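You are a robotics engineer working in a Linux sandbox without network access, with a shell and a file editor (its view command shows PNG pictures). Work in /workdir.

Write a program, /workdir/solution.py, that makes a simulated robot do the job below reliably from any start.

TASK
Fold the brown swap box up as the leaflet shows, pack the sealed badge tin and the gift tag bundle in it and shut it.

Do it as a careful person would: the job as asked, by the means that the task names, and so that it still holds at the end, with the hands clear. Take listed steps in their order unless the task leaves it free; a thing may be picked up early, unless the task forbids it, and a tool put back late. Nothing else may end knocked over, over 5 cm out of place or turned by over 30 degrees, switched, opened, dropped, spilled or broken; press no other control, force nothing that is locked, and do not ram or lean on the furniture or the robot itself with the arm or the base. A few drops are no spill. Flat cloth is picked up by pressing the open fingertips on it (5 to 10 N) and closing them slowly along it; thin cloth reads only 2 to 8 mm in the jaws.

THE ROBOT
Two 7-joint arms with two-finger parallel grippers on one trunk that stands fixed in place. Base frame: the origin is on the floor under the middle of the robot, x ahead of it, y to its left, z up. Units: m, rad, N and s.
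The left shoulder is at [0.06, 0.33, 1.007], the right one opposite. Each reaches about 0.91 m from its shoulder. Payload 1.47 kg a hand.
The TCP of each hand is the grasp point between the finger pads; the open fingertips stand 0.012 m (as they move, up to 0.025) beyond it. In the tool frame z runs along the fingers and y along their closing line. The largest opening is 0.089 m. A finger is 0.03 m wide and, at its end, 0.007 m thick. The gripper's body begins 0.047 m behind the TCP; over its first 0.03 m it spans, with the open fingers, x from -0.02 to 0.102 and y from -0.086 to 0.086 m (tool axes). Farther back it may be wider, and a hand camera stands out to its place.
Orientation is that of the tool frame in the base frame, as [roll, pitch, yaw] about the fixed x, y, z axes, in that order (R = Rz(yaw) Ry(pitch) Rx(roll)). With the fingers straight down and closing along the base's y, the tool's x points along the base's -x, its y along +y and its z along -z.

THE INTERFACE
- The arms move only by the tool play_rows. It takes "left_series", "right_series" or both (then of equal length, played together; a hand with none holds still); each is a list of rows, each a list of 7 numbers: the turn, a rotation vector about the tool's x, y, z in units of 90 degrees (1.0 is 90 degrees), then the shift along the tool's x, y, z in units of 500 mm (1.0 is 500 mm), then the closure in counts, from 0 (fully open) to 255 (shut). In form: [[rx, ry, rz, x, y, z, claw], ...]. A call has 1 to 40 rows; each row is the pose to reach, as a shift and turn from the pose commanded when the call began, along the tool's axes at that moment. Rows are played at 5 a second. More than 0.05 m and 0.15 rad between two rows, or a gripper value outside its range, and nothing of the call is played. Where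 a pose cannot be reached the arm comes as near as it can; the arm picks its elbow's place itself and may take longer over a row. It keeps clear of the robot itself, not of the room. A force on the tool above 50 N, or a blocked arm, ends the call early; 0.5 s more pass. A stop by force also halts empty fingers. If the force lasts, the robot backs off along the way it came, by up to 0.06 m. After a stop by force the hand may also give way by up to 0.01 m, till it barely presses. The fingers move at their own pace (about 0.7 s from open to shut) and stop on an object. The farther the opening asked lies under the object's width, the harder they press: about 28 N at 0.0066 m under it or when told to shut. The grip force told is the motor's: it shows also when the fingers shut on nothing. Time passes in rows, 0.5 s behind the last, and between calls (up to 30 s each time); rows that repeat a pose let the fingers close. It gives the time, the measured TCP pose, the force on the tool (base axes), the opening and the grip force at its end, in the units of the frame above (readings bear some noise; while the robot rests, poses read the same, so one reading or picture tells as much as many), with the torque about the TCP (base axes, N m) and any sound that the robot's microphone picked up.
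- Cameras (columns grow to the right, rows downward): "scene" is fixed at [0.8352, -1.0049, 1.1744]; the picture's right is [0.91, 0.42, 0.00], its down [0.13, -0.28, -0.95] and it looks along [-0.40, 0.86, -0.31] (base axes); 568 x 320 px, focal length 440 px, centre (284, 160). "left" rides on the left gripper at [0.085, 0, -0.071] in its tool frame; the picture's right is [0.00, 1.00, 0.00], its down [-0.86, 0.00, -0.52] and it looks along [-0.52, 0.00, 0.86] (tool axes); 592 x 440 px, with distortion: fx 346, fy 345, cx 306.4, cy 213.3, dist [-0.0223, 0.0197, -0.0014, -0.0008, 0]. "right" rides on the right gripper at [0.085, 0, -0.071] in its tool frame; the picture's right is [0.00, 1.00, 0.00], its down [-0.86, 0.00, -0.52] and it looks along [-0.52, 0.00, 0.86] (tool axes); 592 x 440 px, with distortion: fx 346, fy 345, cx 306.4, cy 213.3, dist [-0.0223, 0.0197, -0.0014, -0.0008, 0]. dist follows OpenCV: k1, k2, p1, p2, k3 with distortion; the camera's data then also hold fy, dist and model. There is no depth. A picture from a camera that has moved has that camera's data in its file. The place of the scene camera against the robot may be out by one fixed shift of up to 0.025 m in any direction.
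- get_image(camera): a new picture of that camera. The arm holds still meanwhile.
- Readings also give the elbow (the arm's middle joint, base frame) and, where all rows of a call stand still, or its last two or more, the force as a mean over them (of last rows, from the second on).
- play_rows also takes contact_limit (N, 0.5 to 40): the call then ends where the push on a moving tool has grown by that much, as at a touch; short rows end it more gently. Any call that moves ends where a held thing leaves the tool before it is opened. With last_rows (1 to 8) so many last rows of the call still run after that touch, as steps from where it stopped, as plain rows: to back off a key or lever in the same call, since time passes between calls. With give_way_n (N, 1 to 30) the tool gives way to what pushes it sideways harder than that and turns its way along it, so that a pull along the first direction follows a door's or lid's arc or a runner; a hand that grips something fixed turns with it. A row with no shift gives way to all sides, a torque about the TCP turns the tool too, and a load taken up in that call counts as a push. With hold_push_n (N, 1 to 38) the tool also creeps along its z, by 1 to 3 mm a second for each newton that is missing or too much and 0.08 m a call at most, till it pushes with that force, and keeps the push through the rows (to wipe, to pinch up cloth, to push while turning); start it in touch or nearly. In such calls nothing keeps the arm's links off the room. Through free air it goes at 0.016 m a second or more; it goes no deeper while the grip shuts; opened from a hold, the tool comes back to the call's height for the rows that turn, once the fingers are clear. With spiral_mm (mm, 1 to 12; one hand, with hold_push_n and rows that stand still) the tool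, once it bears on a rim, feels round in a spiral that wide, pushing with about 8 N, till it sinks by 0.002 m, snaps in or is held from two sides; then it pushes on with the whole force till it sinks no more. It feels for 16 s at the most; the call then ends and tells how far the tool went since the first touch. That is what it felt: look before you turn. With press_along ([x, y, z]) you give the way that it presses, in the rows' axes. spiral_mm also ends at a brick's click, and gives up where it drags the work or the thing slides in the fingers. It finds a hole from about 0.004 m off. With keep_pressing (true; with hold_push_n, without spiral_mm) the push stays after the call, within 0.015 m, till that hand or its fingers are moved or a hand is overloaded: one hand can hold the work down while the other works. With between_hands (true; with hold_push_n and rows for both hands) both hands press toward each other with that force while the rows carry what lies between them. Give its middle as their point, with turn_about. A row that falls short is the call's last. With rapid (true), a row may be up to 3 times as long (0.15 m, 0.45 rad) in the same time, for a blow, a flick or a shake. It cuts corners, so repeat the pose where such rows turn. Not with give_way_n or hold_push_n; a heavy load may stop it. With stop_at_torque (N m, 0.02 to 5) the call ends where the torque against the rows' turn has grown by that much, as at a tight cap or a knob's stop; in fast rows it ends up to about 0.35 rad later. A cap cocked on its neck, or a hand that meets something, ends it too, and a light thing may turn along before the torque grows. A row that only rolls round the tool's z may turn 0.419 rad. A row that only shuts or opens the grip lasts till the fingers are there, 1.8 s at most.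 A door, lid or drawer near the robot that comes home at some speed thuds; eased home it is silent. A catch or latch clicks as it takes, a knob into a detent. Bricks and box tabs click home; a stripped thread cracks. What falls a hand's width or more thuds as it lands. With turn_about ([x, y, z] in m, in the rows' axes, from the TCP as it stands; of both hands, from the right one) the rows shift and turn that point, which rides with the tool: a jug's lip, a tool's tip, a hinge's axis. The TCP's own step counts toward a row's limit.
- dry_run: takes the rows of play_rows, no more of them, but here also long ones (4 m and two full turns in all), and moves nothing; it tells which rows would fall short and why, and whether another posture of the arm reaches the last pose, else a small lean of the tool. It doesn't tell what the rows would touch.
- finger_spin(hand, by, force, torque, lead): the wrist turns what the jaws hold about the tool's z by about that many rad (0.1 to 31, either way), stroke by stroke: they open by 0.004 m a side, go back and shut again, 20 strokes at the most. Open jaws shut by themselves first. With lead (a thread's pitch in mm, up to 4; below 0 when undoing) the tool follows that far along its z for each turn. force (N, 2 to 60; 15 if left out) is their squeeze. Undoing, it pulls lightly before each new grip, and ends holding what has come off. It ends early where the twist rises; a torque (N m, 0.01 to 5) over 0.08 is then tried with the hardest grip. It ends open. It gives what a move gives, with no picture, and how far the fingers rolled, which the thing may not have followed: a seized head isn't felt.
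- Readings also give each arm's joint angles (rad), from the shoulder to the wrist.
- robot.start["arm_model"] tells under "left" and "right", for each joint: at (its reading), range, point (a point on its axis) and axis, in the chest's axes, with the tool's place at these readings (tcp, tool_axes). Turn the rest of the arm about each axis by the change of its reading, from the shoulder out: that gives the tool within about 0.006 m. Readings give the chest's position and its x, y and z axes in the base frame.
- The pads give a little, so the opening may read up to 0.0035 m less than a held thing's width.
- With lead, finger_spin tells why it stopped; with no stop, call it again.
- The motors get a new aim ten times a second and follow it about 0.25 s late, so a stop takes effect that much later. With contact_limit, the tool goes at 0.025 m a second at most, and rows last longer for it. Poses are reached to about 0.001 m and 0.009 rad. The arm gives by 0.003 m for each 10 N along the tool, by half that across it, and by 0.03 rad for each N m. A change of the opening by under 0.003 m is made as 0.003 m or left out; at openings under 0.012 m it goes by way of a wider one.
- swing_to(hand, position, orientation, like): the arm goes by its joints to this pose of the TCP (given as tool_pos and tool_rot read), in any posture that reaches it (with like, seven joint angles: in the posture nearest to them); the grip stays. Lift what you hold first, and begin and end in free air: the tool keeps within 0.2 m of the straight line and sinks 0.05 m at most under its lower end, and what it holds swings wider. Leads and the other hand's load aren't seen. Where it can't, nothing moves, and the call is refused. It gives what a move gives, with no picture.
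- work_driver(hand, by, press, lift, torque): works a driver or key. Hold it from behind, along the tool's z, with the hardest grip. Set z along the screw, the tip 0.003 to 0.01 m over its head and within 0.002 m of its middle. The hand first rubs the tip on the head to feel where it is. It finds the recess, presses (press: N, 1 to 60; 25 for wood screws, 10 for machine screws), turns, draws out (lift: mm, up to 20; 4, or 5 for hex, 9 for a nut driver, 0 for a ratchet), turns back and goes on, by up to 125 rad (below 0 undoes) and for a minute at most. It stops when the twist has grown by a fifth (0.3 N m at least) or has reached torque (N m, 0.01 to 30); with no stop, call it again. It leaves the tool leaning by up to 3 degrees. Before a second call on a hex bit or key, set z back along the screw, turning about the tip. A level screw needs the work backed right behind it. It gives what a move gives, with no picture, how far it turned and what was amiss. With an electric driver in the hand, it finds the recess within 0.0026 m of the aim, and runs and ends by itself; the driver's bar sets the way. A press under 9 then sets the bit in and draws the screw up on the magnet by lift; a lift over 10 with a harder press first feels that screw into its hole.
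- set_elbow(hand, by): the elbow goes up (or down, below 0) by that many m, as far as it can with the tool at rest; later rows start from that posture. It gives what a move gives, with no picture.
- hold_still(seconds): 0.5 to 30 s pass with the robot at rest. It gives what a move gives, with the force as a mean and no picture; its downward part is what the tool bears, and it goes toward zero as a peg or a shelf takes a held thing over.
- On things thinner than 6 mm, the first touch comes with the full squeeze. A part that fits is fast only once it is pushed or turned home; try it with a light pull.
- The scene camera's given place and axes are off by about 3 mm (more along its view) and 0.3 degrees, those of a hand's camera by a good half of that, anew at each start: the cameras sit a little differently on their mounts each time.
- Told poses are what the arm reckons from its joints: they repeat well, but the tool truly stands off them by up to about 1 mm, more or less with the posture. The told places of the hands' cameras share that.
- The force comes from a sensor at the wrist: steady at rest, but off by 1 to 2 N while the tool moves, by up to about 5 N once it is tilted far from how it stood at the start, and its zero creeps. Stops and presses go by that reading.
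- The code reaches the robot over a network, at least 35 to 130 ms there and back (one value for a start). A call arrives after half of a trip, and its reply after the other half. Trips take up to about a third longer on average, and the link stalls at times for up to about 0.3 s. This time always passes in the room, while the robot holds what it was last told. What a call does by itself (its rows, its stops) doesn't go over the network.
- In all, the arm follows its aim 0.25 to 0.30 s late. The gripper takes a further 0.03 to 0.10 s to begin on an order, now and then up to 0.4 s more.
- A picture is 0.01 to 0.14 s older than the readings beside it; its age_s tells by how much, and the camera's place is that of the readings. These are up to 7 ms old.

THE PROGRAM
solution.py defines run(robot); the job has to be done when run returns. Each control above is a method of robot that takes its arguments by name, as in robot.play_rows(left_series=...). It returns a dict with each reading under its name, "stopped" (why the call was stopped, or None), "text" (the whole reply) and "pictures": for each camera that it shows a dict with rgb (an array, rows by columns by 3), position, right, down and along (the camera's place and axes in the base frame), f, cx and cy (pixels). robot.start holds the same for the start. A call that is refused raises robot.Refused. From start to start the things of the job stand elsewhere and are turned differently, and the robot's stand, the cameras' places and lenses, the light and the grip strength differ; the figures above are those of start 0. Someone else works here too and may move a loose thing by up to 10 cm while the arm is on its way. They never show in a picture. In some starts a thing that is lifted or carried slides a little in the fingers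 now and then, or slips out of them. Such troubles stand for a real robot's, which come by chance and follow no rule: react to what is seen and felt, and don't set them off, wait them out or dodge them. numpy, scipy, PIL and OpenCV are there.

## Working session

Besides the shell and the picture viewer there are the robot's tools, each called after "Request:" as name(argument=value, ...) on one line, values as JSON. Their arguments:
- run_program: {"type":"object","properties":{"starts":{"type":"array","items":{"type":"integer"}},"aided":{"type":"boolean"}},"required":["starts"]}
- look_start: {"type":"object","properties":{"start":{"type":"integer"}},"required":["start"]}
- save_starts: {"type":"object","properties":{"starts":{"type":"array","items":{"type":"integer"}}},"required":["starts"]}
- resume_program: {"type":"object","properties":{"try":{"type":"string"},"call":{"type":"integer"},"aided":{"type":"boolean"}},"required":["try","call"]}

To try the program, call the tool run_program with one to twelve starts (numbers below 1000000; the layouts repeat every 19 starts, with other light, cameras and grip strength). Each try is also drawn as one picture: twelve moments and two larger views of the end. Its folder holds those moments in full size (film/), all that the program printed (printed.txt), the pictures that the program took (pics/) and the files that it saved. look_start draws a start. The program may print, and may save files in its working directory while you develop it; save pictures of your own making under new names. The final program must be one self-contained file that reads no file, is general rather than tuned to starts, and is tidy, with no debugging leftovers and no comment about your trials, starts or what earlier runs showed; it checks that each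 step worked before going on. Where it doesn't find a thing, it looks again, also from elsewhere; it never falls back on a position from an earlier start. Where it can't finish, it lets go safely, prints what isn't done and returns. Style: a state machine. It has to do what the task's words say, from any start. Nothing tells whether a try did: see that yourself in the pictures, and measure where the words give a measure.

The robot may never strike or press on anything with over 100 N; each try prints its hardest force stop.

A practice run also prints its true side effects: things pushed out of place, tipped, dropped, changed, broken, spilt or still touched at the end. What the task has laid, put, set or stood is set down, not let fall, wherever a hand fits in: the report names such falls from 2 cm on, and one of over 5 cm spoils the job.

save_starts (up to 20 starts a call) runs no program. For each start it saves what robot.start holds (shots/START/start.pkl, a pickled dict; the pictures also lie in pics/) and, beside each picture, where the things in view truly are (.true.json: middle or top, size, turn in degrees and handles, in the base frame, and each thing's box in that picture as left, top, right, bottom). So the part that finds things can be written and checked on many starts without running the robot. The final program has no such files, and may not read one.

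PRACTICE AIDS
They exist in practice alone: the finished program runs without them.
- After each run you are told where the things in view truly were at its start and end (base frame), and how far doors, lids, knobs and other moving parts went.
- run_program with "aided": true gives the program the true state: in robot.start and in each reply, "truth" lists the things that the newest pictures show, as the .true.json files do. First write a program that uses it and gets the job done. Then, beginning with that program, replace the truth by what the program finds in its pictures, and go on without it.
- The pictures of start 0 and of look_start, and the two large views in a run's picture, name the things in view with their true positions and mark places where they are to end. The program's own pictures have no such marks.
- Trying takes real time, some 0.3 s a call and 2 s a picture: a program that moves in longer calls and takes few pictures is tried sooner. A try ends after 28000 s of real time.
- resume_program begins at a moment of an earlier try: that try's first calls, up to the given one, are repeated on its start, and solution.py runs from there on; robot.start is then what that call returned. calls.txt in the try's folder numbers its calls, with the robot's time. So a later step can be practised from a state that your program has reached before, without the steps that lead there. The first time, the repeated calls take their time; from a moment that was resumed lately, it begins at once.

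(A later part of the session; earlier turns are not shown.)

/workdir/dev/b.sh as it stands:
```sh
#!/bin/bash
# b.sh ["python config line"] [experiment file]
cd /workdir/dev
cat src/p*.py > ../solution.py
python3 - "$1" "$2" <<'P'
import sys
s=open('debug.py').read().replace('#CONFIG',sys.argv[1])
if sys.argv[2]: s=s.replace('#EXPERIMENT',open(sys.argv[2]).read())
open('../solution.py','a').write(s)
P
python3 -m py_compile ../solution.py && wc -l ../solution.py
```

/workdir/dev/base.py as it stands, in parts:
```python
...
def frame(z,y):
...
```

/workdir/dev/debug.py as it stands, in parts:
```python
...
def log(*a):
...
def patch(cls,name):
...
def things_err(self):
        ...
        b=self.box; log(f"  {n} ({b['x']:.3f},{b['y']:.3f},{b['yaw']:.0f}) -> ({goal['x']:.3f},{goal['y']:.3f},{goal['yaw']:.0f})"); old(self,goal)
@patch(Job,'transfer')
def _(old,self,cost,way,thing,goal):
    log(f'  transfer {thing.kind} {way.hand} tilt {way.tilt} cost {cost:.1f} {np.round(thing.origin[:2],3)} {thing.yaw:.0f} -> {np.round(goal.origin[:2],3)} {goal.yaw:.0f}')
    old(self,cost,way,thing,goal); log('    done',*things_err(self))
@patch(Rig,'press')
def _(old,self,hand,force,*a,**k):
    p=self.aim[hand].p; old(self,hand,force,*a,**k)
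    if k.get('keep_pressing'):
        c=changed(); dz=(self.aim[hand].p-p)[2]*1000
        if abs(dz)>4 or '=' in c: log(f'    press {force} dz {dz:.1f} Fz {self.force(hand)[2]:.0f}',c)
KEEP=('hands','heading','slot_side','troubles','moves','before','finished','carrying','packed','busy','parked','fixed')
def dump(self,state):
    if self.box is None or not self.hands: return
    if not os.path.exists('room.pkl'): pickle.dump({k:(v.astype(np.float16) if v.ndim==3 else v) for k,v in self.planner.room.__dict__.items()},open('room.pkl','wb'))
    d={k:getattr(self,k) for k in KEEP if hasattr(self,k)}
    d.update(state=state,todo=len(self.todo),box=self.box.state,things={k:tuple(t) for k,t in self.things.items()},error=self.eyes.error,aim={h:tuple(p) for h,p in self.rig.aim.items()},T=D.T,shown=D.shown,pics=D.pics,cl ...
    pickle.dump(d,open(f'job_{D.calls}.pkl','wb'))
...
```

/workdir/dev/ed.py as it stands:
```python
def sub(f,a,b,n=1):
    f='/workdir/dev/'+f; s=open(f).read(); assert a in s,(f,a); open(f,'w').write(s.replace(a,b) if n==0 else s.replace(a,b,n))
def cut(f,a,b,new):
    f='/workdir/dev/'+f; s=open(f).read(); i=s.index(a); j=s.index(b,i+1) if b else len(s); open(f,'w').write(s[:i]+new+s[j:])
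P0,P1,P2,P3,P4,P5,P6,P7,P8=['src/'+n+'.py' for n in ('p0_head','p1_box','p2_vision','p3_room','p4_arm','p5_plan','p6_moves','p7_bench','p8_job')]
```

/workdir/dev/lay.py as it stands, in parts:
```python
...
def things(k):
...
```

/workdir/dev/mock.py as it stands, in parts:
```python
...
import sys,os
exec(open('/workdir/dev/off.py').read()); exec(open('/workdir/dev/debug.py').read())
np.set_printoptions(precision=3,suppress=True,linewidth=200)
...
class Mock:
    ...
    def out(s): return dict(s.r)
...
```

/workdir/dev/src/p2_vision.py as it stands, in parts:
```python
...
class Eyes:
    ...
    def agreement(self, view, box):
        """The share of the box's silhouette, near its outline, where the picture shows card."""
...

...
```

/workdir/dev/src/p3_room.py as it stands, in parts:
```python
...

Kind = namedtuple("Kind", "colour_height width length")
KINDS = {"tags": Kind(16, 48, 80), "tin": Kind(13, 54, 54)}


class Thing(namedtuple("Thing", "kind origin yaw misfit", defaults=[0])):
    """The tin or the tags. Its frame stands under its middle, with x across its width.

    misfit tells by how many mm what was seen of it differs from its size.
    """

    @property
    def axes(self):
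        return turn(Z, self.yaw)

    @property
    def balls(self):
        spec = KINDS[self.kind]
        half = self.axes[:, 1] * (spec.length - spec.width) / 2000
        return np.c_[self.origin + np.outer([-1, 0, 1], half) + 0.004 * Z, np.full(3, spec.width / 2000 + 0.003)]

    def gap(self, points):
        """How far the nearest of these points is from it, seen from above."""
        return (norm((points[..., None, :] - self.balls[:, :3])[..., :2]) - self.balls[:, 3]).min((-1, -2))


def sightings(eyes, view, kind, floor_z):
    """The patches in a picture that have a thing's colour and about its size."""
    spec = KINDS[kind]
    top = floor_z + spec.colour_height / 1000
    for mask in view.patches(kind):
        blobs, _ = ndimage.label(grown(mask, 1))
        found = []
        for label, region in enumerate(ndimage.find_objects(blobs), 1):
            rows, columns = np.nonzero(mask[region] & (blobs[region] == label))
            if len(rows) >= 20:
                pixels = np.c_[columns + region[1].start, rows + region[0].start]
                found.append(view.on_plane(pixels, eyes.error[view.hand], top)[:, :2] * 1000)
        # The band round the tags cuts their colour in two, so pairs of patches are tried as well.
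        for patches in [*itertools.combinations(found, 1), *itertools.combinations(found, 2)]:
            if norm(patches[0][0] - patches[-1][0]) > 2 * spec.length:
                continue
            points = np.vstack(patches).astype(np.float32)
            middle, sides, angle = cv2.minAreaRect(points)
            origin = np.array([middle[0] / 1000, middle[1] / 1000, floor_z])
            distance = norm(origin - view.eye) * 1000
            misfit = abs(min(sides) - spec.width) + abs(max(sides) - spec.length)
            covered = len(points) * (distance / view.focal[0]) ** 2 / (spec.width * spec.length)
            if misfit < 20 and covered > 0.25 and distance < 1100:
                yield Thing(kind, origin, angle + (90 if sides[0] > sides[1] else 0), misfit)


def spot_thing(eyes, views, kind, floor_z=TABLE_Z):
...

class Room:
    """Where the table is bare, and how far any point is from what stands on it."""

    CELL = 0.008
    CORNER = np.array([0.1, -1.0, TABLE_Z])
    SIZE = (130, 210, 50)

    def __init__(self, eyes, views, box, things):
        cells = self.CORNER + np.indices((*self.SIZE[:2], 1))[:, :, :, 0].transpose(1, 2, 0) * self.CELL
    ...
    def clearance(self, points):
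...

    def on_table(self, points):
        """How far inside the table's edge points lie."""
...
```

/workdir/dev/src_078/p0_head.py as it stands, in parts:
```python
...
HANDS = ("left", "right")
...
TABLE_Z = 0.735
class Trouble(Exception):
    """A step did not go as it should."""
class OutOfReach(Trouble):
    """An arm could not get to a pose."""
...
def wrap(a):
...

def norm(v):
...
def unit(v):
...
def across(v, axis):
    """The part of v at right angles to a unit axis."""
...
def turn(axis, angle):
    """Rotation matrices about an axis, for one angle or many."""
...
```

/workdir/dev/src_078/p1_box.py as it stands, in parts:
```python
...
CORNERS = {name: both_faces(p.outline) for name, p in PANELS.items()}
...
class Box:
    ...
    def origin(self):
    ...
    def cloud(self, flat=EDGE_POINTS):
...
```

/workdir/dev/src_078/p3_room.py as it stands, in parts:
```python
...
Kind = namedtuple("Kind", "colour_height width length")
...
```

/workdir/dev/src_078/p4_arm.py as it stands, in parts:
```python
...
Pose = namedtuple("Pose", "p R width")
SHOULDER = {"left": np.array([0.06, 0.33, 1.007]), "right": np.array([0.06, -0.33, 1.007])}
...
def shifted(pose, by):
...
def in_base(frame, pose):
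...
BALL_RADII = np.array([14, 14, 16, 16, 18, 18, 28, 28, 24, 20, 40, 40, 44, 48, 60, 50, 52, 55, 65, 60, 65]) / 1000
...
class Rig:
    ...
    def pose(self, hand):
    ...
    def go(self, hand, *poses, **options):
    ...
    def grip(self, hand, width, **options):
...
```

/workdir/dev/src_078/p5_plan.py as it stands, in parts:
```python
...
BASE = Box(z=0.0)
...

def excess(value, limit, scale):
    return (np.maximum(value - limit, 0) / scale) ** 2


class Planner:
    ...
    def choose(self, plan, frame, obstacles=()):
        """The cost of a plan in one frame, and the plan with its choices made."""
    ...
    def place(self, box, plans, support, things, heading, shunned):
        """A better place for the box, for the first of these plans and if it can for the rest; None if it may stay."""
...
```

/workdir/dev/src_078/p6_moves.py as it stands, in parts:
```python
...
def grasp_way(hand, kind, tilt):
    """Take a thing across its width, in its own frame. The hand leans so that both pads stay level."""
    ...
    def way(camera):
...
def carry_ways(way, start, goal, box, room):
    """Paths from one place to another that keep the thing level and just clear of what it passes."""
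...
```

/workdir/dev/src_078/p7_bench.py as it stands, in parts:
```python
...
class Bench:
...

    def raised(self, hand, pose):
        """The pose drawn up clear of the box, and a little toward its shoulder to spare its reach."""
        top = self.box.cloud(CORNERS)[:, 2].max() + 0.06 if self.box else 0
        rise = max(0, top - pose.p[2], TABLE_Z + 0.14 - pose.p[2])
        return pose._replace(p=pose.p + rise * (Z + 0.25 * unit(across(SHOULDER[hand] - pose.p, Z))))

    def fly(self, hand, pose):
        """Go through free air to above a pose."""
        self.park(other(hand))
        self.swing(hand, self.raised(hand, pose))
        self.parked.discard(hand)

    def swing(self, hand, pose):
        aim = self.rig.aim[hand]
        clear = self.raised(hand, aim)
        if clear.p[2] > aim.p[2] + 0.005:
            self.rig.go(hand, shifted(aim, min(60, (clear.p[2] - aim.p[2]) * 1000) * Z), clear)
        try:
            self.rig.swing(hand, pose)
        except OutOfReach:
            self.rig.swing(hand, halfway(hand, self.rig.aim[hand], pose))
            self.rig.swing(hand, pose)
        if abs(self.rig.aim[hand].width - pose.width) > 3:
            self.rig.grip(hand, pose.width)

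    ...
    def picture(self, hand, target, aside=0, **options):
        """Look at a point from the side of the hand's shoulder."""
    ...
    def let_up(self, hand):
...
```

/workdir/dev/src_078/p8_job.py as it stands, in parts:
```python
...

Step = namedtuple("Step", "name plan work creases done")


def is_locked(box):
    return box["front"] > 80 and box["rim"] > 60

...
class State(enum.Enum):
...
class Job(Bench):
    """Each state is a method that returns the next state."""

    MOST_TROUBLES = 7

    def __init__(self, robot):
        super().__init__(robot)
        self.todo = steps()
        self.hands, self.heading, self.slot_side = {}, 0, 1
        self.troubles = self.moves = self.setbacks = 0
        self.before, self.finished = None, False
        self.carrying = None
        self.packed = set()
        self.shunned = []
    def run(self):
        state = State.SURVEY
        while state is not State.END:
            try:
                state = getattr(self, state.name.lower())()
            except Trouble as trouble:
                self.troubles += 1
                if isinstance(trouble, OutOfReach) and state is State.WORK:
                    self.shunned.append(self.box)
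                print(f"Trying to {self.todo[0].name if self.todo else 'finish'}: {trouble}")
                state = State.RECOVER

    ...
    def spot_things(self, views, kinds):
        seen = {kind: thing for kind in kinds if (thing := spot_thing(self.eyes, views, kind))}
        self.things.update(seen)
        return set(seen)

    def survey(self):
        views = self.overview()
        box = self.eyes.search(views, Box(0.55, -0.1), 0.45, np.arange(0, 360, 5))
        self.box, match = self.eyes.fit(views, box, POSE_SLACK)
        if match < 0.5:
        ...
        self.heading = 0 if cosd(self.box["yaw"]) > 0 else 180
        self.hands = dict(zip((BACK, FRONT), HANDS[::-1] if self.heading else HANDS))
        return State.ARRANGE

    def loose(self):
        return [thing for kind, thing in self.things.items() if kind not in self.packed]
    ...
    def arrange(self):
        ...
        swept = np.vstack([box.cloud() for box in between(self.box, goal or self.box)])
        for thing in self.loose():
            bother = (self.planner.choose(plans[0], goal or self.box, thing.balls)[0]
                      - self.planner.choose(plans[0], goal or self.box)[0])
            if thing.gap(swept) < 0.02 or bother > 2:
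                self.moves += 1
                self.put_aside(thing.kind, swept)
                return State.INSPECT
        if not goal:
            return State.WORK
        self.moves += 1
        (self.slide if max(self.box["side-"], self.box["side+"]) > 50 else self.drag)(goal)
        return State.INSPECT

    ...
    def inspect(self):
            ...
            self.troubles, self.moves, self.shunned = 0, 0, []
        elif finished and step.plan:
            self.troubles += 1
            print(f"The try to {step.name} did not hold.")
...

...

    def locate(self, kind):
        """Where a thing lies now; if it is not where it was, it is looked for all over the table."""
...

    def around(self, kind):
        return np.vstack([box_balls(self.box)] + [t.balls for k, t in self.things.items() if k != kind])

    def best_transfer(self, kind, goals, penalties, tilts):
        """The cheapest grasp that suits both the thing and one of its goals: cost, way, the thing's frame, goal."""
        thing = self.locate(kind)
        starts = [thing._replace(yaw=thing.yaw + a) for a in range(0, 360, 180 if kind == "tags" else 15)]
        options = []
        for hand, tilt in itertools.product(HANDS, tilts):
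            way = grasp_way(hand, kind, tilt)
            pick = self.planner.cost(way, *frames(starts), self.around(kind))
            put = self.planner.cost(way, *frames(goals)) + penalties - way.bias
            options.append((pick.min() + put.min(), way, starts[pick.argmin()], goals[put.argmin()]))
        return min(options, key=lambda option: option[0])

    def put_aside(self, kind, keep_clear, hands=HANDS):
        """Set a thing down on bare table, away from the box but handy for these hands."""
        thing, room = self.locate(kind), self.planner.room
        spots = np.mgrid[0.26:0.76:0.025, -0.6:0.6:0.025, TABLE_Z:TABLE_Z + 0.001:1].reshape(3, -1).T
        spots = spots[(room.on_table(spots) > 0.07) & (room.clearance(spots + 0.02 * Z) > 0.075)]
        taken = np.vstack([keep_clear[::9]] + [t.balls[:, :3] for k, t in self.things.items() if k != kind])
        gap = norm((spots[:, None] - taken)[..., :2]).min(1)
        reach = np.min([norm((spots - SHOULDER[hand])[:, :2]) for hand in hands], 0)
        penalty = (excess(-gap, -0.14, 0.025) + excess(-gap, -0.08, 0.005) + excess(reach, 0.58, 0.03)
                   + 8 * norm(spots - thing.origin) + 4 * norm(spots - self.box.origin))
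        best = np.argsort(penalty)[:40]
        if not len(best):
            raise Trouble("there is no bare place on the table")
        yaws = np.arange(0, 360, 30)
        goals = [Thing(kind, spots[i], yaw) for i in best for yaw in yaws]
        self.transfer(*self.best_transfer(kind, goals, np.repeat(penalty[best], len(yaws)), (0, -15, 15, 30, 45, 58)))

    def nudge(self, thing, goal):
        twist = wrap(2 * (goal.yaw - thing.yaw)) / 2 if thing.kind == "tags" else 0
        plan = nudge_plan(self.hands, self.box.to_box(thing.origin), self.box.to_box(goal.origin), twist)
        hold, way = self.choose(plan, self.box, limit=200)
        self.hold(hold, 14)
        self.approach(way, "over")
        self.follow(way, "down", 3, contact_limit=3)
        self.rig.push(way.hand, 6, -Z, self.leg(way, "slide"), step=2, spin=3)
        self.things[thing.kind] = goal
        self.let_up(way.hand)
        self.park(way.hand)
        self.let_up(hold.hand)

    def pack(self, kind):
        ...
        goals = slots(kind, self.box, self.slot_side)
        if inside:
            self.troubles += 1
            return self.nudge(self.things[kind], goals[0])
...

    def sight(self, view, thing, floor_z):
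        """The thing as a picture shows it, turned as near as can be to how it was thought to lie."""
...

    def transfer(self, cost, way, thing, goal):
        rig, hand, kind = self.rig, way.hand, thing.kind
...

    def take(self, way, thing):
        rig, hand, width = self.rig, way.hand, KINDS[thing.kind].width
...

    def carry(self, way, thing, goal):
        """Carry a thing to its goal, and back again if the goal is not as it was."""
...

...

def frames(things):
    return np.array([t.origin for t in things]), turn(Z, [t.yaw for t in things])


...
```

View /workdir/pics/s.png

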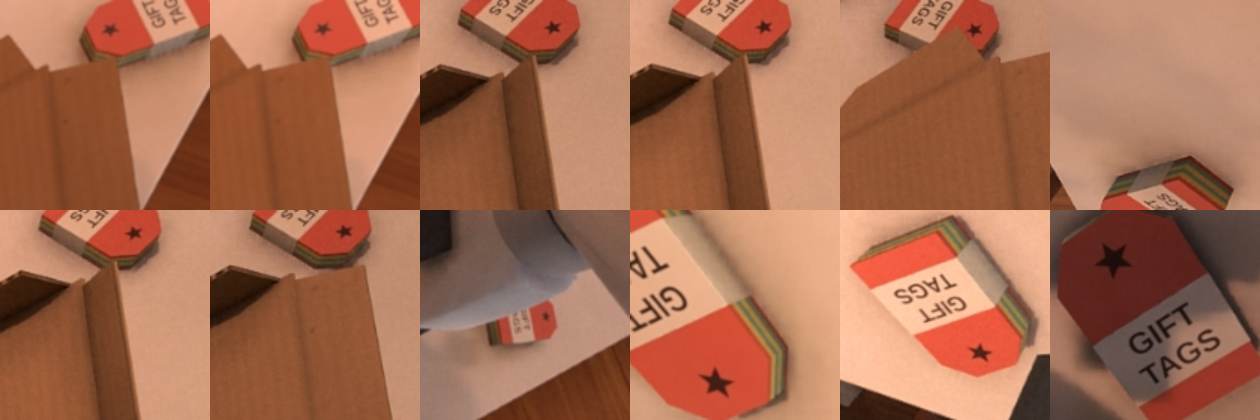

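```bash
cd /workdir/runs/078_start11; sed -n 138,153p log.txt | cut -c1-220; awk '$1>=616 && $1<=640' trace.txt | cut -c1-150; sed -n '620,632p' calls.txt | cut -c1-140
```

```text
[612]   transfer tags left tilt 58 cost 17.6 [0.447 0.068] 351 -> [ 0.41 -0.1 ] 120
[620]     cost 719 0l:carry{reach: 4, roll: 675, room: 12}
[621]    * left hand out of reach, approached as far as the arm can: row 26 (row 26: joint 7 at its end (1 is at the shoulder); short by 0.008 m and 0.087 rad)
Trying to pack the tags: left hand out of reach, approached as far as the arm can: row 26 (row 26: joint 7 at its end (1 is at the shoulder); short by 0.008 m and 0.087 rad)
[621] == recover 
[626]    * left hand out of reach, approached as far as the arm can: row 1 (row 1: joint 7 at its end (1 is at the shoulder); short by 0.023 m and 0.0 rad)
[628]    * left hand out of reach, approached as far as the arm can: row 1 (row 1: joint 7 at its end (1 is at the shoulder); short by 0.011 m and 0.017 rad)
[629]    * left hand out of reach, approached as far as the arm can: row 1 (row 1: the arm would meet the robot's body; short by 0.021 m and 0.0 rad)
[630]    * left hand out of reach, approached as far as the arm can: row 1 (row 1: the arm would meet the robot's body; short by 0.027 m and 0.0 rad)
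[631]    * left hand out of reach, approached as far as the arm can: row 1 (row 1: the arm would meet the robot's body; short by 0.027 m and 0.0 rad)
Trying to pack the tags: the left hand finds no place to look from
[631] == recover 
[632]    * left hand out of reach, approached as far as the arm can: row 1 (row 1: joint 7 at its end (1 is at the shoulder); short by 0.024 m and 0.0 rad)
[633]    * left hand out of reach, approached as far as the arm can: row 1 (row 1: the arm would meet the robot's body; short by 0.025 m and 0.0 rad)
[641]   see l87+r88 m=0.91 err(1.5,-0.7,-0.3) W- 85/94
[641] == pack the tags  t=1235 tin err(5,0) tilt 0
616 play  L[-117,173,97] w84 F[1,0,1]  
618 play  L[-121,174,44] w84 F[1,0,1]  
619 play contact=6 L[-122,174,22] w84 F[1,0,1]  
620 play  L[-118,181,17] w48 F[1,0,1]  
621 play  L[-221,122,45] w48 F[1,0,1]  
622 play contact=4 L[-221,123,17] w48 F[1,0,1]  stopped in row 12 (left hand): the force
623 play  L[-220,122,19] w62 F[1,0,1]  
624 play  L[-218,121,59] w62 F[1,0,1]  
625 play  L[-215,117,62] w84 F[1,0,1]  
626 play  L[-215,117,64] w84 F[1,0,1]  
627 play  L[-215,117,114] w84 F[1,1,1]  
628 play  L[-216,118,134] w84 F[1,0,1]  
629 play  L[-217,118,143] w84 F[1,0,1]  
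630 play  L[-216,118,143] w84 F[1,0,1]  
631 play  L[-216,118,143] w84 F[1,0,1]  
632 play  L[-217,118,144] w84 F[1,0,1]  
633 play  L[-216,118,144] w84 F[1,0,1]  
634 play  L[-234,165,174] w84 F[1,0,1]  
635 play  L[-236,170,197] w84 F[1,0,1]  
636 swin  L[-114,133,303] w84 F[1,0,0]  
637 play  L[-115,134,304] w89 F[1,0,0]  
639 swin  L[-107,695,305] w89 F[1,0,0]  
640 swin  R[-158,64,295] w89 F[0,0,0]  
620 1203.4 s play_rows
621 1209.3 s play_rows
622 1212.3 s play_rows
623 1213.4 s play_rows
624 1214.4 s play_rows
625 1215.4 s play_rows
626 1216.2 s play_rows
627 1217.2 s play_rows
628 1218.0 s play_rows
629 1218.9 s play_rows
630 1219.7 s play_rows
631 1220.5 s play_rows
632 1221.3 s play_rows
```

```bash
cd /workdir/dev; python3 - <<'E'
exec(open('/workdir/dev/ed.py').read())
sub(P3,'''Kind = namedtuple("Kind", "colour_height width length")
KINDS = {"tags": Kind(16, 48, 80), "tin": Kind(13, 54, 54)}
''','''Kind = namedtuple("Kind", "colour_height width length fill")
KINDS = {"tags": Kind(16, 48, 80, 0.87), "tin": Kind(13, 54, 54, 0.72)}
DOUBTFUL = 10
''')
sub(P3,'''    misfit tells by how many mm what was seen of it differs from its size.''','''    misfit tells by how many mm what was seen of it differs from its size and shape.''')
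sub(P3,'''            if misfit < 20 and covered > 0.25 and distance < 1100:
                yield Thing(kind, origin, angle + (90 if sides[0] > sides[1] else 0), misfit)
''','''            if misfit < 20 and covered > 0.25 and distance < 1100:
                fill = cv2.contourArea(cv2.convexHull(points)) / (sides[0] * sides[1])
                yield Thing(kind, origin, angle + 90 * (sides[0] > sides[1]), misfit + 100 * max(0, spec.fill - fill))
''')
E
time python3 t24.py; python3 t25.py
```

```text
tags 0 0.3 in view 47 seen 38
tags 0.3 0.5 in view 492 seen 397
tags 0.5 0.8 in view 318 seen 248
tags 0.8 2 in view 9 seen 9
  misfit 0 3 264 err [2. 3. 5.] yaw [0. 1. 3.]
  misfit 3 6 316 err [2. 3. 9.] yaw [0. 1. 3.]
  misfit 6 9 45 err [1. 3. 7.] yaw [1. 2. 5.]
  misfit 9 12 24 err [2. 5. 8.] yaw [1. 1. 5.]
  misfit 12 15 19 err [4. 8. 9.] yaw [0. 2. 8.]
  misfit 15 20 29 err [ 7.  9. 10.] yaw [ 1. 16. 90.]
  false [('72_start9', 429, 22, 36)]
  close miss [('72_start13', 688), ('72_start16', 720), ('72_start6', 550), ('78_start1', 627), ('78_start11', 672), ('78_start14', 458), ('78_start18', 544), ('78_start3', 557), ('78_start5', 584)]
tin 0 0.3 in view 10 seen 10
tin 0.3 0.5 in view 159 seen 118
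tin 0.5 0.8 in view 431 seen 387
tin 0.8 2 in view 18 seen 18
  misfit 0 3 126 err [3. 4. 9.] yaw 
  misfit 3 6 225 err [ 2.  5. 11.] yaw 
  misfit 6 9 168 err [ 2.  5. 11.] yaw 
  misfit 9 12 68 err [ 3.  8. 14.] yaw 
  misfit 12 15 27 err [ 4.  7. 11.] yaw 
  misfit 15 20 32 err [ 6.  9. 12.] yaw 
  false []
  close miss []
real	1m54.927s
user	1m46.919s
sys	0m4.248s
```

```bash
cd /workdir/dev; python3 - <<'E'
exec(open('/workdir/dev/ed.py').read())
sub(P3,"DOUBTFUL = 10","DOUBTFUL = 12")
sub(P3,'''    misfit tells by how many mm what was seen of it differs from its size and shape.''','''    misfit tells by how many mm what was seen of it differs from its size and shape; it is infinite
    while the thing is missing from this place.''')
sub(P3,'''class Room:''','''def surer(known, seen):
    """A thing that is only partly seen, about where it was known to be, is taken not to have moved."""
    doubtful = known and seen.misfit > max(DOUBTFUL, known.misfit)
    return known if doubtful and norm(seen.origin - known.origin) < 0.028 else seen


class Room:''')
sub(P5,'''def excess(value''','''def low_points(plan, frame):
    """Where a chosen plan brings any part of an arm near the table."""
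    if not isinstance(plan, Way):
        return np.vstack([low_points(part, frame) for part in plan])
    centres = plan.balls(frame.origin[None], frame.axes[None])[0]
    return centres[centres[..., 2] - BALL_RADII < TABLE_Z + 0.045]


def excess(value''')
cut(P7,"    def raised(self, hand, pose):","    def fly(",'''    def raised(self, hand, pose, slant=0.25):
        """The pose drawn up clear of the box, and a little toward its shoulder to spare its reach."""
        top = self.box.cloud(CORNERS)[:, 2].max() + 0.06 if self.box else 0
        rise = max(0, top - pose.p[2], TABLE_Z + 0.14 - pose.p[2])
        return pose._replace(p=pose.p + rise * (Z + slant * unit(across(SHOULDER[hand] - pose.p, Z))))

    def rise(self, hand):
        """Draw the hand up clear of the box, by any way that the arm can go."""
        for slant in (0.25, 0, -0.4):
            aim = self.rig.aim[hand]
            clear = self.raised(hand, aim, slant)
            if clear.p[2] > aim.p[2] + 0.005:
                with contextlib.suppress(OutOfReach):
                    self.rig.go(hand, shifted(aim, min(60, (clear.p[2] - aim.p[2]) * 1000) * Z), clear)
        if self.rig.aim[hand].p[2] < TABLE_Z + 0.11:
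            raise OutOfReach(f"the {hand} hand cannot be raised")

''')
sub(P7,'''        aim = self.rig.aim[hand]
        clear = self.raised(hand, aim)
        if clear.p[2] > aim.p[2] + 0.005:
            self.rig.go(hand, shifted(aim, min(60, (clear.p[2] - aim.p[2]) * 1000) * Z), clear)
        try:
''','''        self.rise(hand)
        try:
''')
sub(P8,'''Step = namedtuple("Step", "name plan work creases done")
''','''Step = namedtuple("Step", "name plan work creases done")
Transfer = namedtuple("Transfer", "cost grasp thing goal")
LOOKOUTS = [np.array([x, y, TABLE_Z]) for x, y in
            ((0.5, 0.3), (0.5, -0.3), (0.75, 0.16), (0.75, -0.2), (0.55, -0.6), (0.55, 0.55), (0.35, 0))]
''')
sub(P8,"    MOST_TROUBLES = 7\n","    MOST_TROUBLES = 7\n    MOST_ROUNDS = 220\n")
sub(P8,'''        state = State.SURVEY
        while state is not State.END:
            try:
''','''        state, rounds = State.SURVEY, 0
        while state is not State.END:
            rounds += 1
            if rounds > self.MOST_ROUNDS and state is State.ARRANGE:
                state = State.FINISH
            try:
''')
sub(P8,'''        self.things.update(seen)
        return set(seen)''','''        self.things.update({kind: surer(self.things.get(kind), thing) for kind, thing in seen.items()})
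        return set(seen)''')
sub(P8,'''HANDS[::-1] if self.heading else HANDS))
''','''HANDS[::-1] if self.heading else HANDS))
        for kind in KINDS:
            self.locate(kind)
''')
sub(P8,'''        for thing in self.loose():
            bother = (self.planner.choose(plans[0], goal or self.box, thing.balls)[0]
                      - self.planner.choose(plans[0], goal or self.box)[0])
            if thing.gap(swept) < 0.02 or bother > 2:
                self.moves += 1
                self.put_aside(thing.kind, swept)
                return State.INSPECT
''','''        cost, chosen = self.planner.choose(plans[0], goal or self.box)
        for thing in self.loose():
            if thing.gap(swept) < 0.02 or self.planner.choose(plans[0], goal or self.box, thing.balls)[0] > cost + 2:
                self.moves += 1
                keep_clear = np.vstack([swept[::9], low_points(chosen, goal or self.box)])
                self.transfer(partial(self.way_aside, thing.kind, keep_clear))
                return State.INSPECT
''')
sub(P8,"        elif finished and step.plan:\n","        elif finished and (step.plan or self.moves > 2):\n")
cut(P8,"    def locate(self, kind):","    def around(",'''    def missing(self, kind):
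        return kind not in self.things or self.things[kind].misfit == np.inf

    def locate(self, kind):
        """Where a thing lies. One that is missing is looked for round its last place, then all over the table."""
        last = [self.things[kind].origin] if kind in self.things else []
        for point, hand in itertools.product([*last, self.box.origin, *LOOKOUTS], HANDS):
            if self.missing(kind) and point[1] * np.sign(SHOULDER[hand][1]) > -0.15:
                self.spot_things([self.picture(hand, point, distance=430, tilt=25)], [kind])
        if self.missing(kind):
            raise Trouble(f"the {kind} cannot be seen")
        return self.things[kind]

''')
cut(P8,"    def best_transfer(","    def nudge(",'''    def best_transfer(self, kind, goals, penalties, tilts):
        """The cheapest grasp that suits the thing, one of its goals and the route between them."""
        thing, planner = self.locate(kind), self.planner
        starts = [thing._replace(yaw=thing.yaw + a) for a in range(0, 360, 180 if kind == "tags" else 15)]
        twists = np.abs(wrap(np.subtract.outer([s.yaw for s in starts], [g.yaw for g in goals])))
        options = []
        for hand, tilt in itertools.product(HANDS, tilts):
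            grasp = grasp_way(hand, kind, tilt)
            pick = planner.cost(grasp, *frames(starts), self.around(kind))
            put = planner.cost(grasp, *frames(goals)) + penalties - grasp.bias
            costs = pick[:, None] + put + twists / 180
            options += [Transfer(costs[i, j], grasp, starts[i], goals[j])
                        for i, j in zip(*np.unravel_index(np.argsort(costs, None)[:3], costs.shape))]
        best = None
        for option in sorted(options, key=lambda option: option.cost)[:15]:
            if best is None or option.cost < best.cost:
                strain, _ = planner.choose(carry_ways(*option[1:], self.box, planner.room), BASE)
                option = option._replace(cost=option.cost + max(0, strain - 5) / 2)
                best = min(best or option, option, key=lambda option: option.cost)
        return best

    def way_aside(self, kind, keep_clear, hands=HANDS):
        """A transfer to bare table, away from these points but handy for these hands."""
        thing, room = self.locate(kind), self.planner.room
        spots = np.mgrid[0.26:0.76:0.025, -0.6:0.6:0.025, TABLE_Z:TABLE_Z + 0.001:1].reshape(3, -1).T
        spots = spots[(room.on_table(spots) > 0.07) & (room.clearance(spots + 0.02 * Z) > 0.075)]
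        taken = np.vstack([keep_clear] + [t.balls[:, :3] for k, t in self.things.items() if k != kind])
        gap = norm((spots[:, None] - taken)[..., :2]).min(1)
        reach = np.min([norm((spots - SHOULDER[hand])[:, :2]) for hand in hands], 0)
        penalty = (excess(-gap, -0.14, 0.025) + excess(-gap, -0.08, 0.005) + excess(reach, 0.58, 0.03)
                   + 8 * norm(spots - thing.origin) + 4 * norm(spots - self.box.origin))
        best = np.argsort(penalty)[:40]
        if not len(best):
            raise Trouble("there is no bare place on the table")
        yaws = np.arange(0, 360, 30)
        goals = [Thing(kind, spots[i], yaw) for i in best for yaw in yaws]
        return self.best_transfer(kind, goals, np.repeat(penalty[best], len(yaws)), (0, -15, 15, 30, 45, 58))

    def way_in(self, kind, goals):
        """A transfer straight into the box if one grasp allows it, or else to a handier place."""
        direct = self.best_transfer(kind, goals, 0, (0, -12, 12))
        if direct.cost < 13 * max(1, self.moves - 2):
            return direct
        ease = {hand: self.planner.cost(grasp_way(hand, kind, 0), *frames(goals)).min() for hand in HANDS}
        return self.way_aside(kind, self.box.cloud()[::9], [h for h in HANDS if ease[h] < min(ease.values()) + 5])

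''')
cut(P8,"        if inside:\n            self.troubles += 1","    def sight(",'''        self.moves += 1
        if inside:
            self.nudge(self.things[kind], goals[0])
        else:
            self.transfer(partial(self.way_in, kind, goals))

''')
cut(P8,"    def transfer(self, cost","    def take(",'''    def transfer(self, choose):
        """Look at a thing from close by and carry it, choosing anew if it does not lie as was thought."""
        missed = None
        for _ in range(4):
            cost, grasp, thing, goal = choose()
            if cost > 80:
                raise Trouble(f"the {thing.kind} cannot be reached")
            over = in_base(thing, grasp.legs["over"][0])
            self.fly(grasp.hand, over)
            self.rig.go(grasp.hand, over)
            seen = self.sight(self.rig.view(grasp.hand), thing, thing.origin[2])
            if not seen and not (missed and norm(missed.origin - thing.origin) < 0.01):
                self.things[thing.kind] = missed = thing._replace(misfit=np.inf)
                continue
            self.things[thing.kind] = seen = surer(thing, seen or thing)
            if norm(seen.origin - thing.origin) < 0.02 and abs(seen.yaw - thing.yaw) < 15:
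                route = self.choose(carry_ways(grasp, seen, goal, self.box, self.planner.room), BASE, limit=160)
                self.take(grasp, seen)
                return self.carry(route, seen, goal)
        raise Trouble(f"the {thing.kind} cannot be made out")

''')
cut(P8,"    def carry(self, way","def frames(",'''    def holds(self, hand):
        return self.rig.pose(hand).width > self.rig.aim[hand].width + 2

    def carry(self, route, thing, goal):
        """Carry a thing to its goal. If that fails, bring it back, or note where it slipped out."""
        rig, hand = self.rig, route.hand
        path = [pose._replace(width=rig.aim[hand].width) for pose in route.legs["carry"]]
        try:
            rig.go(hand, *path, step=20, spin=6, carrying=True)
            self.lower(hand, goal, route.heights[-1])
        except Trouble:
            here = rig.aim[hand]
            self.things[thing.kind] = thing._replace(origin=np.r_[here.p[:2], TABLE_Z], misfit=np.inf)
            if self.holds(hand):
                last = np.argmin([norm((pose.p - here.p)[:2]) + 0.02 * np.abs(pose.R - here.R).sum() for pose in path])
                rig.go(hand, here._replace(p=np.r_[here.p[:2], path[last].p[2]]), *path[last::-1],
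                       step=20, spin=6, carrying=True)
                self.things[thing.kind] = thing
            raise
        self.things[thing.kind] = goal
        self.set_down(hand)

    def lower(self, hand, goal, height):
        """See how the thing sits in the fingers, bring it true over its goal and nearly down to it."""
        rig = self.rig
        view = rig.view(hand)
        held = self.sight(view, goal, height)
        if not self.holds(hand):
            raise Trouble(f"the {goal.kind} slipped out")
        if held and held.misfit < DOUBTFUL + 3 and norm((held.origin - goal.origin)[:2]) < 0.04:
            p, R, width = rig.aim[hand]
            twist = turn(Z, goal.yaw - held.yaw)
            rig.go(hand, Pose(goal.origin * [1, 1, 0] + held.origin * Z + twist @ (p - held.origin), twist @ R, width),
                   carrying=True)
        low = shifted(rig.aim[hand], (goal.origin[2] + 0.012 - height) * 1000 * Z)
        if self.eyes.agreement(view, self.box) < 0.6 or rig.go(hand, low, step=5, carrying=True, contact_limit=5):
            raise Trouble(f"the place for the {goal.kind} is not as it was")

    def set_down(self, hand):
        """Lower what the hand carries until it rests, then let go."""
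        rig, self.carrying = self.rig, None
        if self.holds(hand):
            rig.go(hand, rig.aim[hand]._replace(p=np.r_[rig.aim[hand].p[:2], TABLE_Z + 0.008]), step=3, contact_limit=4)
            rig.grip(hand, rig.pose(hand).width + 14)
        self.let_up(hand)


''')
s=open('debug.py').read()
a=s.index("@patch(Job,'transfer')"); b=s.index("@patch(Rig,'press')")
s=s[:a]+'''@patch(Job,'transfer')
def _(old,self,choose):
    def ch():
        t=time.process_time(); cost,way,thing,goal=r=choose()
        log(f'  transfer {thing.kind} {way.hand} tilt {way.tilt} cost {cost:.1f} {np.round(thing.origin[:2],3)} {thing.yaw:.0f} -> {np.round(goal.origin[:2],3)} {goal.yaw:.0f} ({time.process_time()-t:.0f}s)'); return r
    old(self,ch); log('    done',*things_err(self))
@patch(Job,'sight')
def _(old,self,view,thing,z):
    s=old(self,view,thing,z); log('    sight',s and (np.round((s.origin-thing.origin)[:2]*1000).tolist(),round(s.yaw-thing.yaw),round(s.misfit))); return s
'''+s[b:]
s=s.replace("things={k:tuple(t)","things={k:tuple(t)")
open('debug.py','w').write(s)
E
./b.sh ""; sed -n 1,200p mock.py | cut -c1-200 | head -70
```

```text
2378 ../solution.py
# kinematic dry run: mock.py RUNGLOB  (room from that run's survey pictures)
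import sys,os
exec(open('/workdir/dev/off.py').read()); exec(open('/workdir/dev/debug.py').read())
np.set_printoptions(precision=3,suppress=True,linewidth=200)
class Refused(Exception): pass
class Mock:
    Refused=Refused
    def __init__(s,k):
        s.start=pickle.load(open(f'/workdir/shots/{k}/start.pkl','rb')); s.r={a:b for a,b in s.start.items() if a not in('pictures','truth')}; s.r.update(text='',stopped=None); s.hold=0
    def out(s): return dict(s.r)
    def swing_to(s,hand,position,orientation,like):
        s.r[hand+'_tool_pos']=position; s.r[hand+'_tool_rot']=orientation; s.r['clock']+=2; return s.out()
    def play_rows(s,**k):
        for h in HANDS:
            rows=k.get(h+'_series')
            if not rows: continue
            assert len(rows)<=40
            a=np.vstack([np.zeros(7),rows]); assert norm(np.diff(a[:,3:6],axis=0)).max()*0.5<=0.05
            Rs=Rotation.from_rotvec(a[:,:3]*np.pi/2); assert (Rs[:-1].inv()*Rs[1:]).magnitude().max()<=0.15
            R=Rotation.from_euler('xyz',s.r[h+'_tool_rot']); s.r[h+'_tool_pos']=s.r[h+'_tool_pos']+R.apply(a[-1,3:6]*0.5); s.r[h+'_tool_rot']=(R*Rs[-1]).as_euler('xyz')
            w=0.0887*(1-a[-1,6]/255); s.r[h+'_width']=w+(0.005 if 0.04<w<0.048 else 0)
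            s.r[h+'_wrist_force']=-k.get('hold_push_n',0)*R.apply(k.get('press_along',[0,0,1]))
            s.r['clock']+=0.5+len(rows)/5
        return s.out()
for run_ in sys.argv[1:]:
    k=int(run_.split('start')[1]); print('#########',k); os.makedirs('/tmp/mock',exist_ok=True); os.chdir('/tmp/mock'); os.environ['MOCK']='1'
    V=[loadview(f) for f in runpics(run_)][:8]; it=iter(V)
    def view(self,hand):
        v=next(it,V[0]) if not D.job.hands else V[0]; v.index=0; v.call=0; return v
    Rig.view=view; Bench.measure=lambda *a: None; Eyes.agreement=lambda *a: 1; Bench.pinch=lambda self,h,*a: self.rig.grip(h,0)
    Job.sight=lambda self,h,t,z: t._replace(origin=np.r_[t.origin[:2],z])
    if not hasattr(Job,'_st'): Job._st=Job.spot_things
    Job.spot_things=lambda self,v,k: set() if self.hands else Job._st(self,v,k)
    D.calls=0; t=time.time(); run(Mock(k%19)); print('cpu',time.time()-t)
```

```bash
cd /workdir/dev; timeout 560 python3 mock.py 078_start14 2>&1 | grep -v -E "^\[[0-9]+\]     (l|r) |pinch|press |edge" | cut -c1-150 | tail -42
```

```text
######### 14
[8] survey m=0.99 (0.635,-0.000,178) None
[8]   transfer tags right tilt 0 cost 10.8 [0.51  0.161] 333 -> [ 0.685 -0.45 ] 330 (0s)
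[20]     done
[25]   drag (0.635,-0.000,178) -> (0.540,-0.065,180)
[44] == fold the left side up  t=80
[81] == fold the right side up  t=142
[117] == fold the front ears in  t=202
[144] == fold the back ears in  t=250
[172] == raise the front wall  t=300
[210] == roll the inner wall in  t=359
[266]   slide (0.540,-0.065,180) -> (0.540,-0.065,173)
[281] == raise the back wall  t=469
[319] == fold the left wing  t=530
[355] == fold the right wing  t=591
[391] == fold the flap  t=651
[415] == pack the tags  t=689
[415]   transfer tags right tilt 0 cost 0.1 [ 0.685 -0.45 ] 330 -> [ 0.512 -0.062] 353 (0s)
[427]     done
[432] == pack the tin  t=719
[432]   transfer tin right tilt 30 cost 5.4 [ 0.815 -0.085] 276 -> [0.61 0.15] 270 (1s)
[445]     done
[450] == pack the tin  t=749
[450]   transfer tin left tilt 0 cost 0.0 [0.61 0.15] 270 -> [ 0.571 -0.071] 263 (0s)
[462]     done
[467] == shut the lid  t=776
[502] == finish 
The box is folded, packed and shut.
cpu 46.78957939147949
```

```bash
cd /workdir/dev; ./b.sh ""; cp -r src src_079
```

```text
2378 ../solution.py
```

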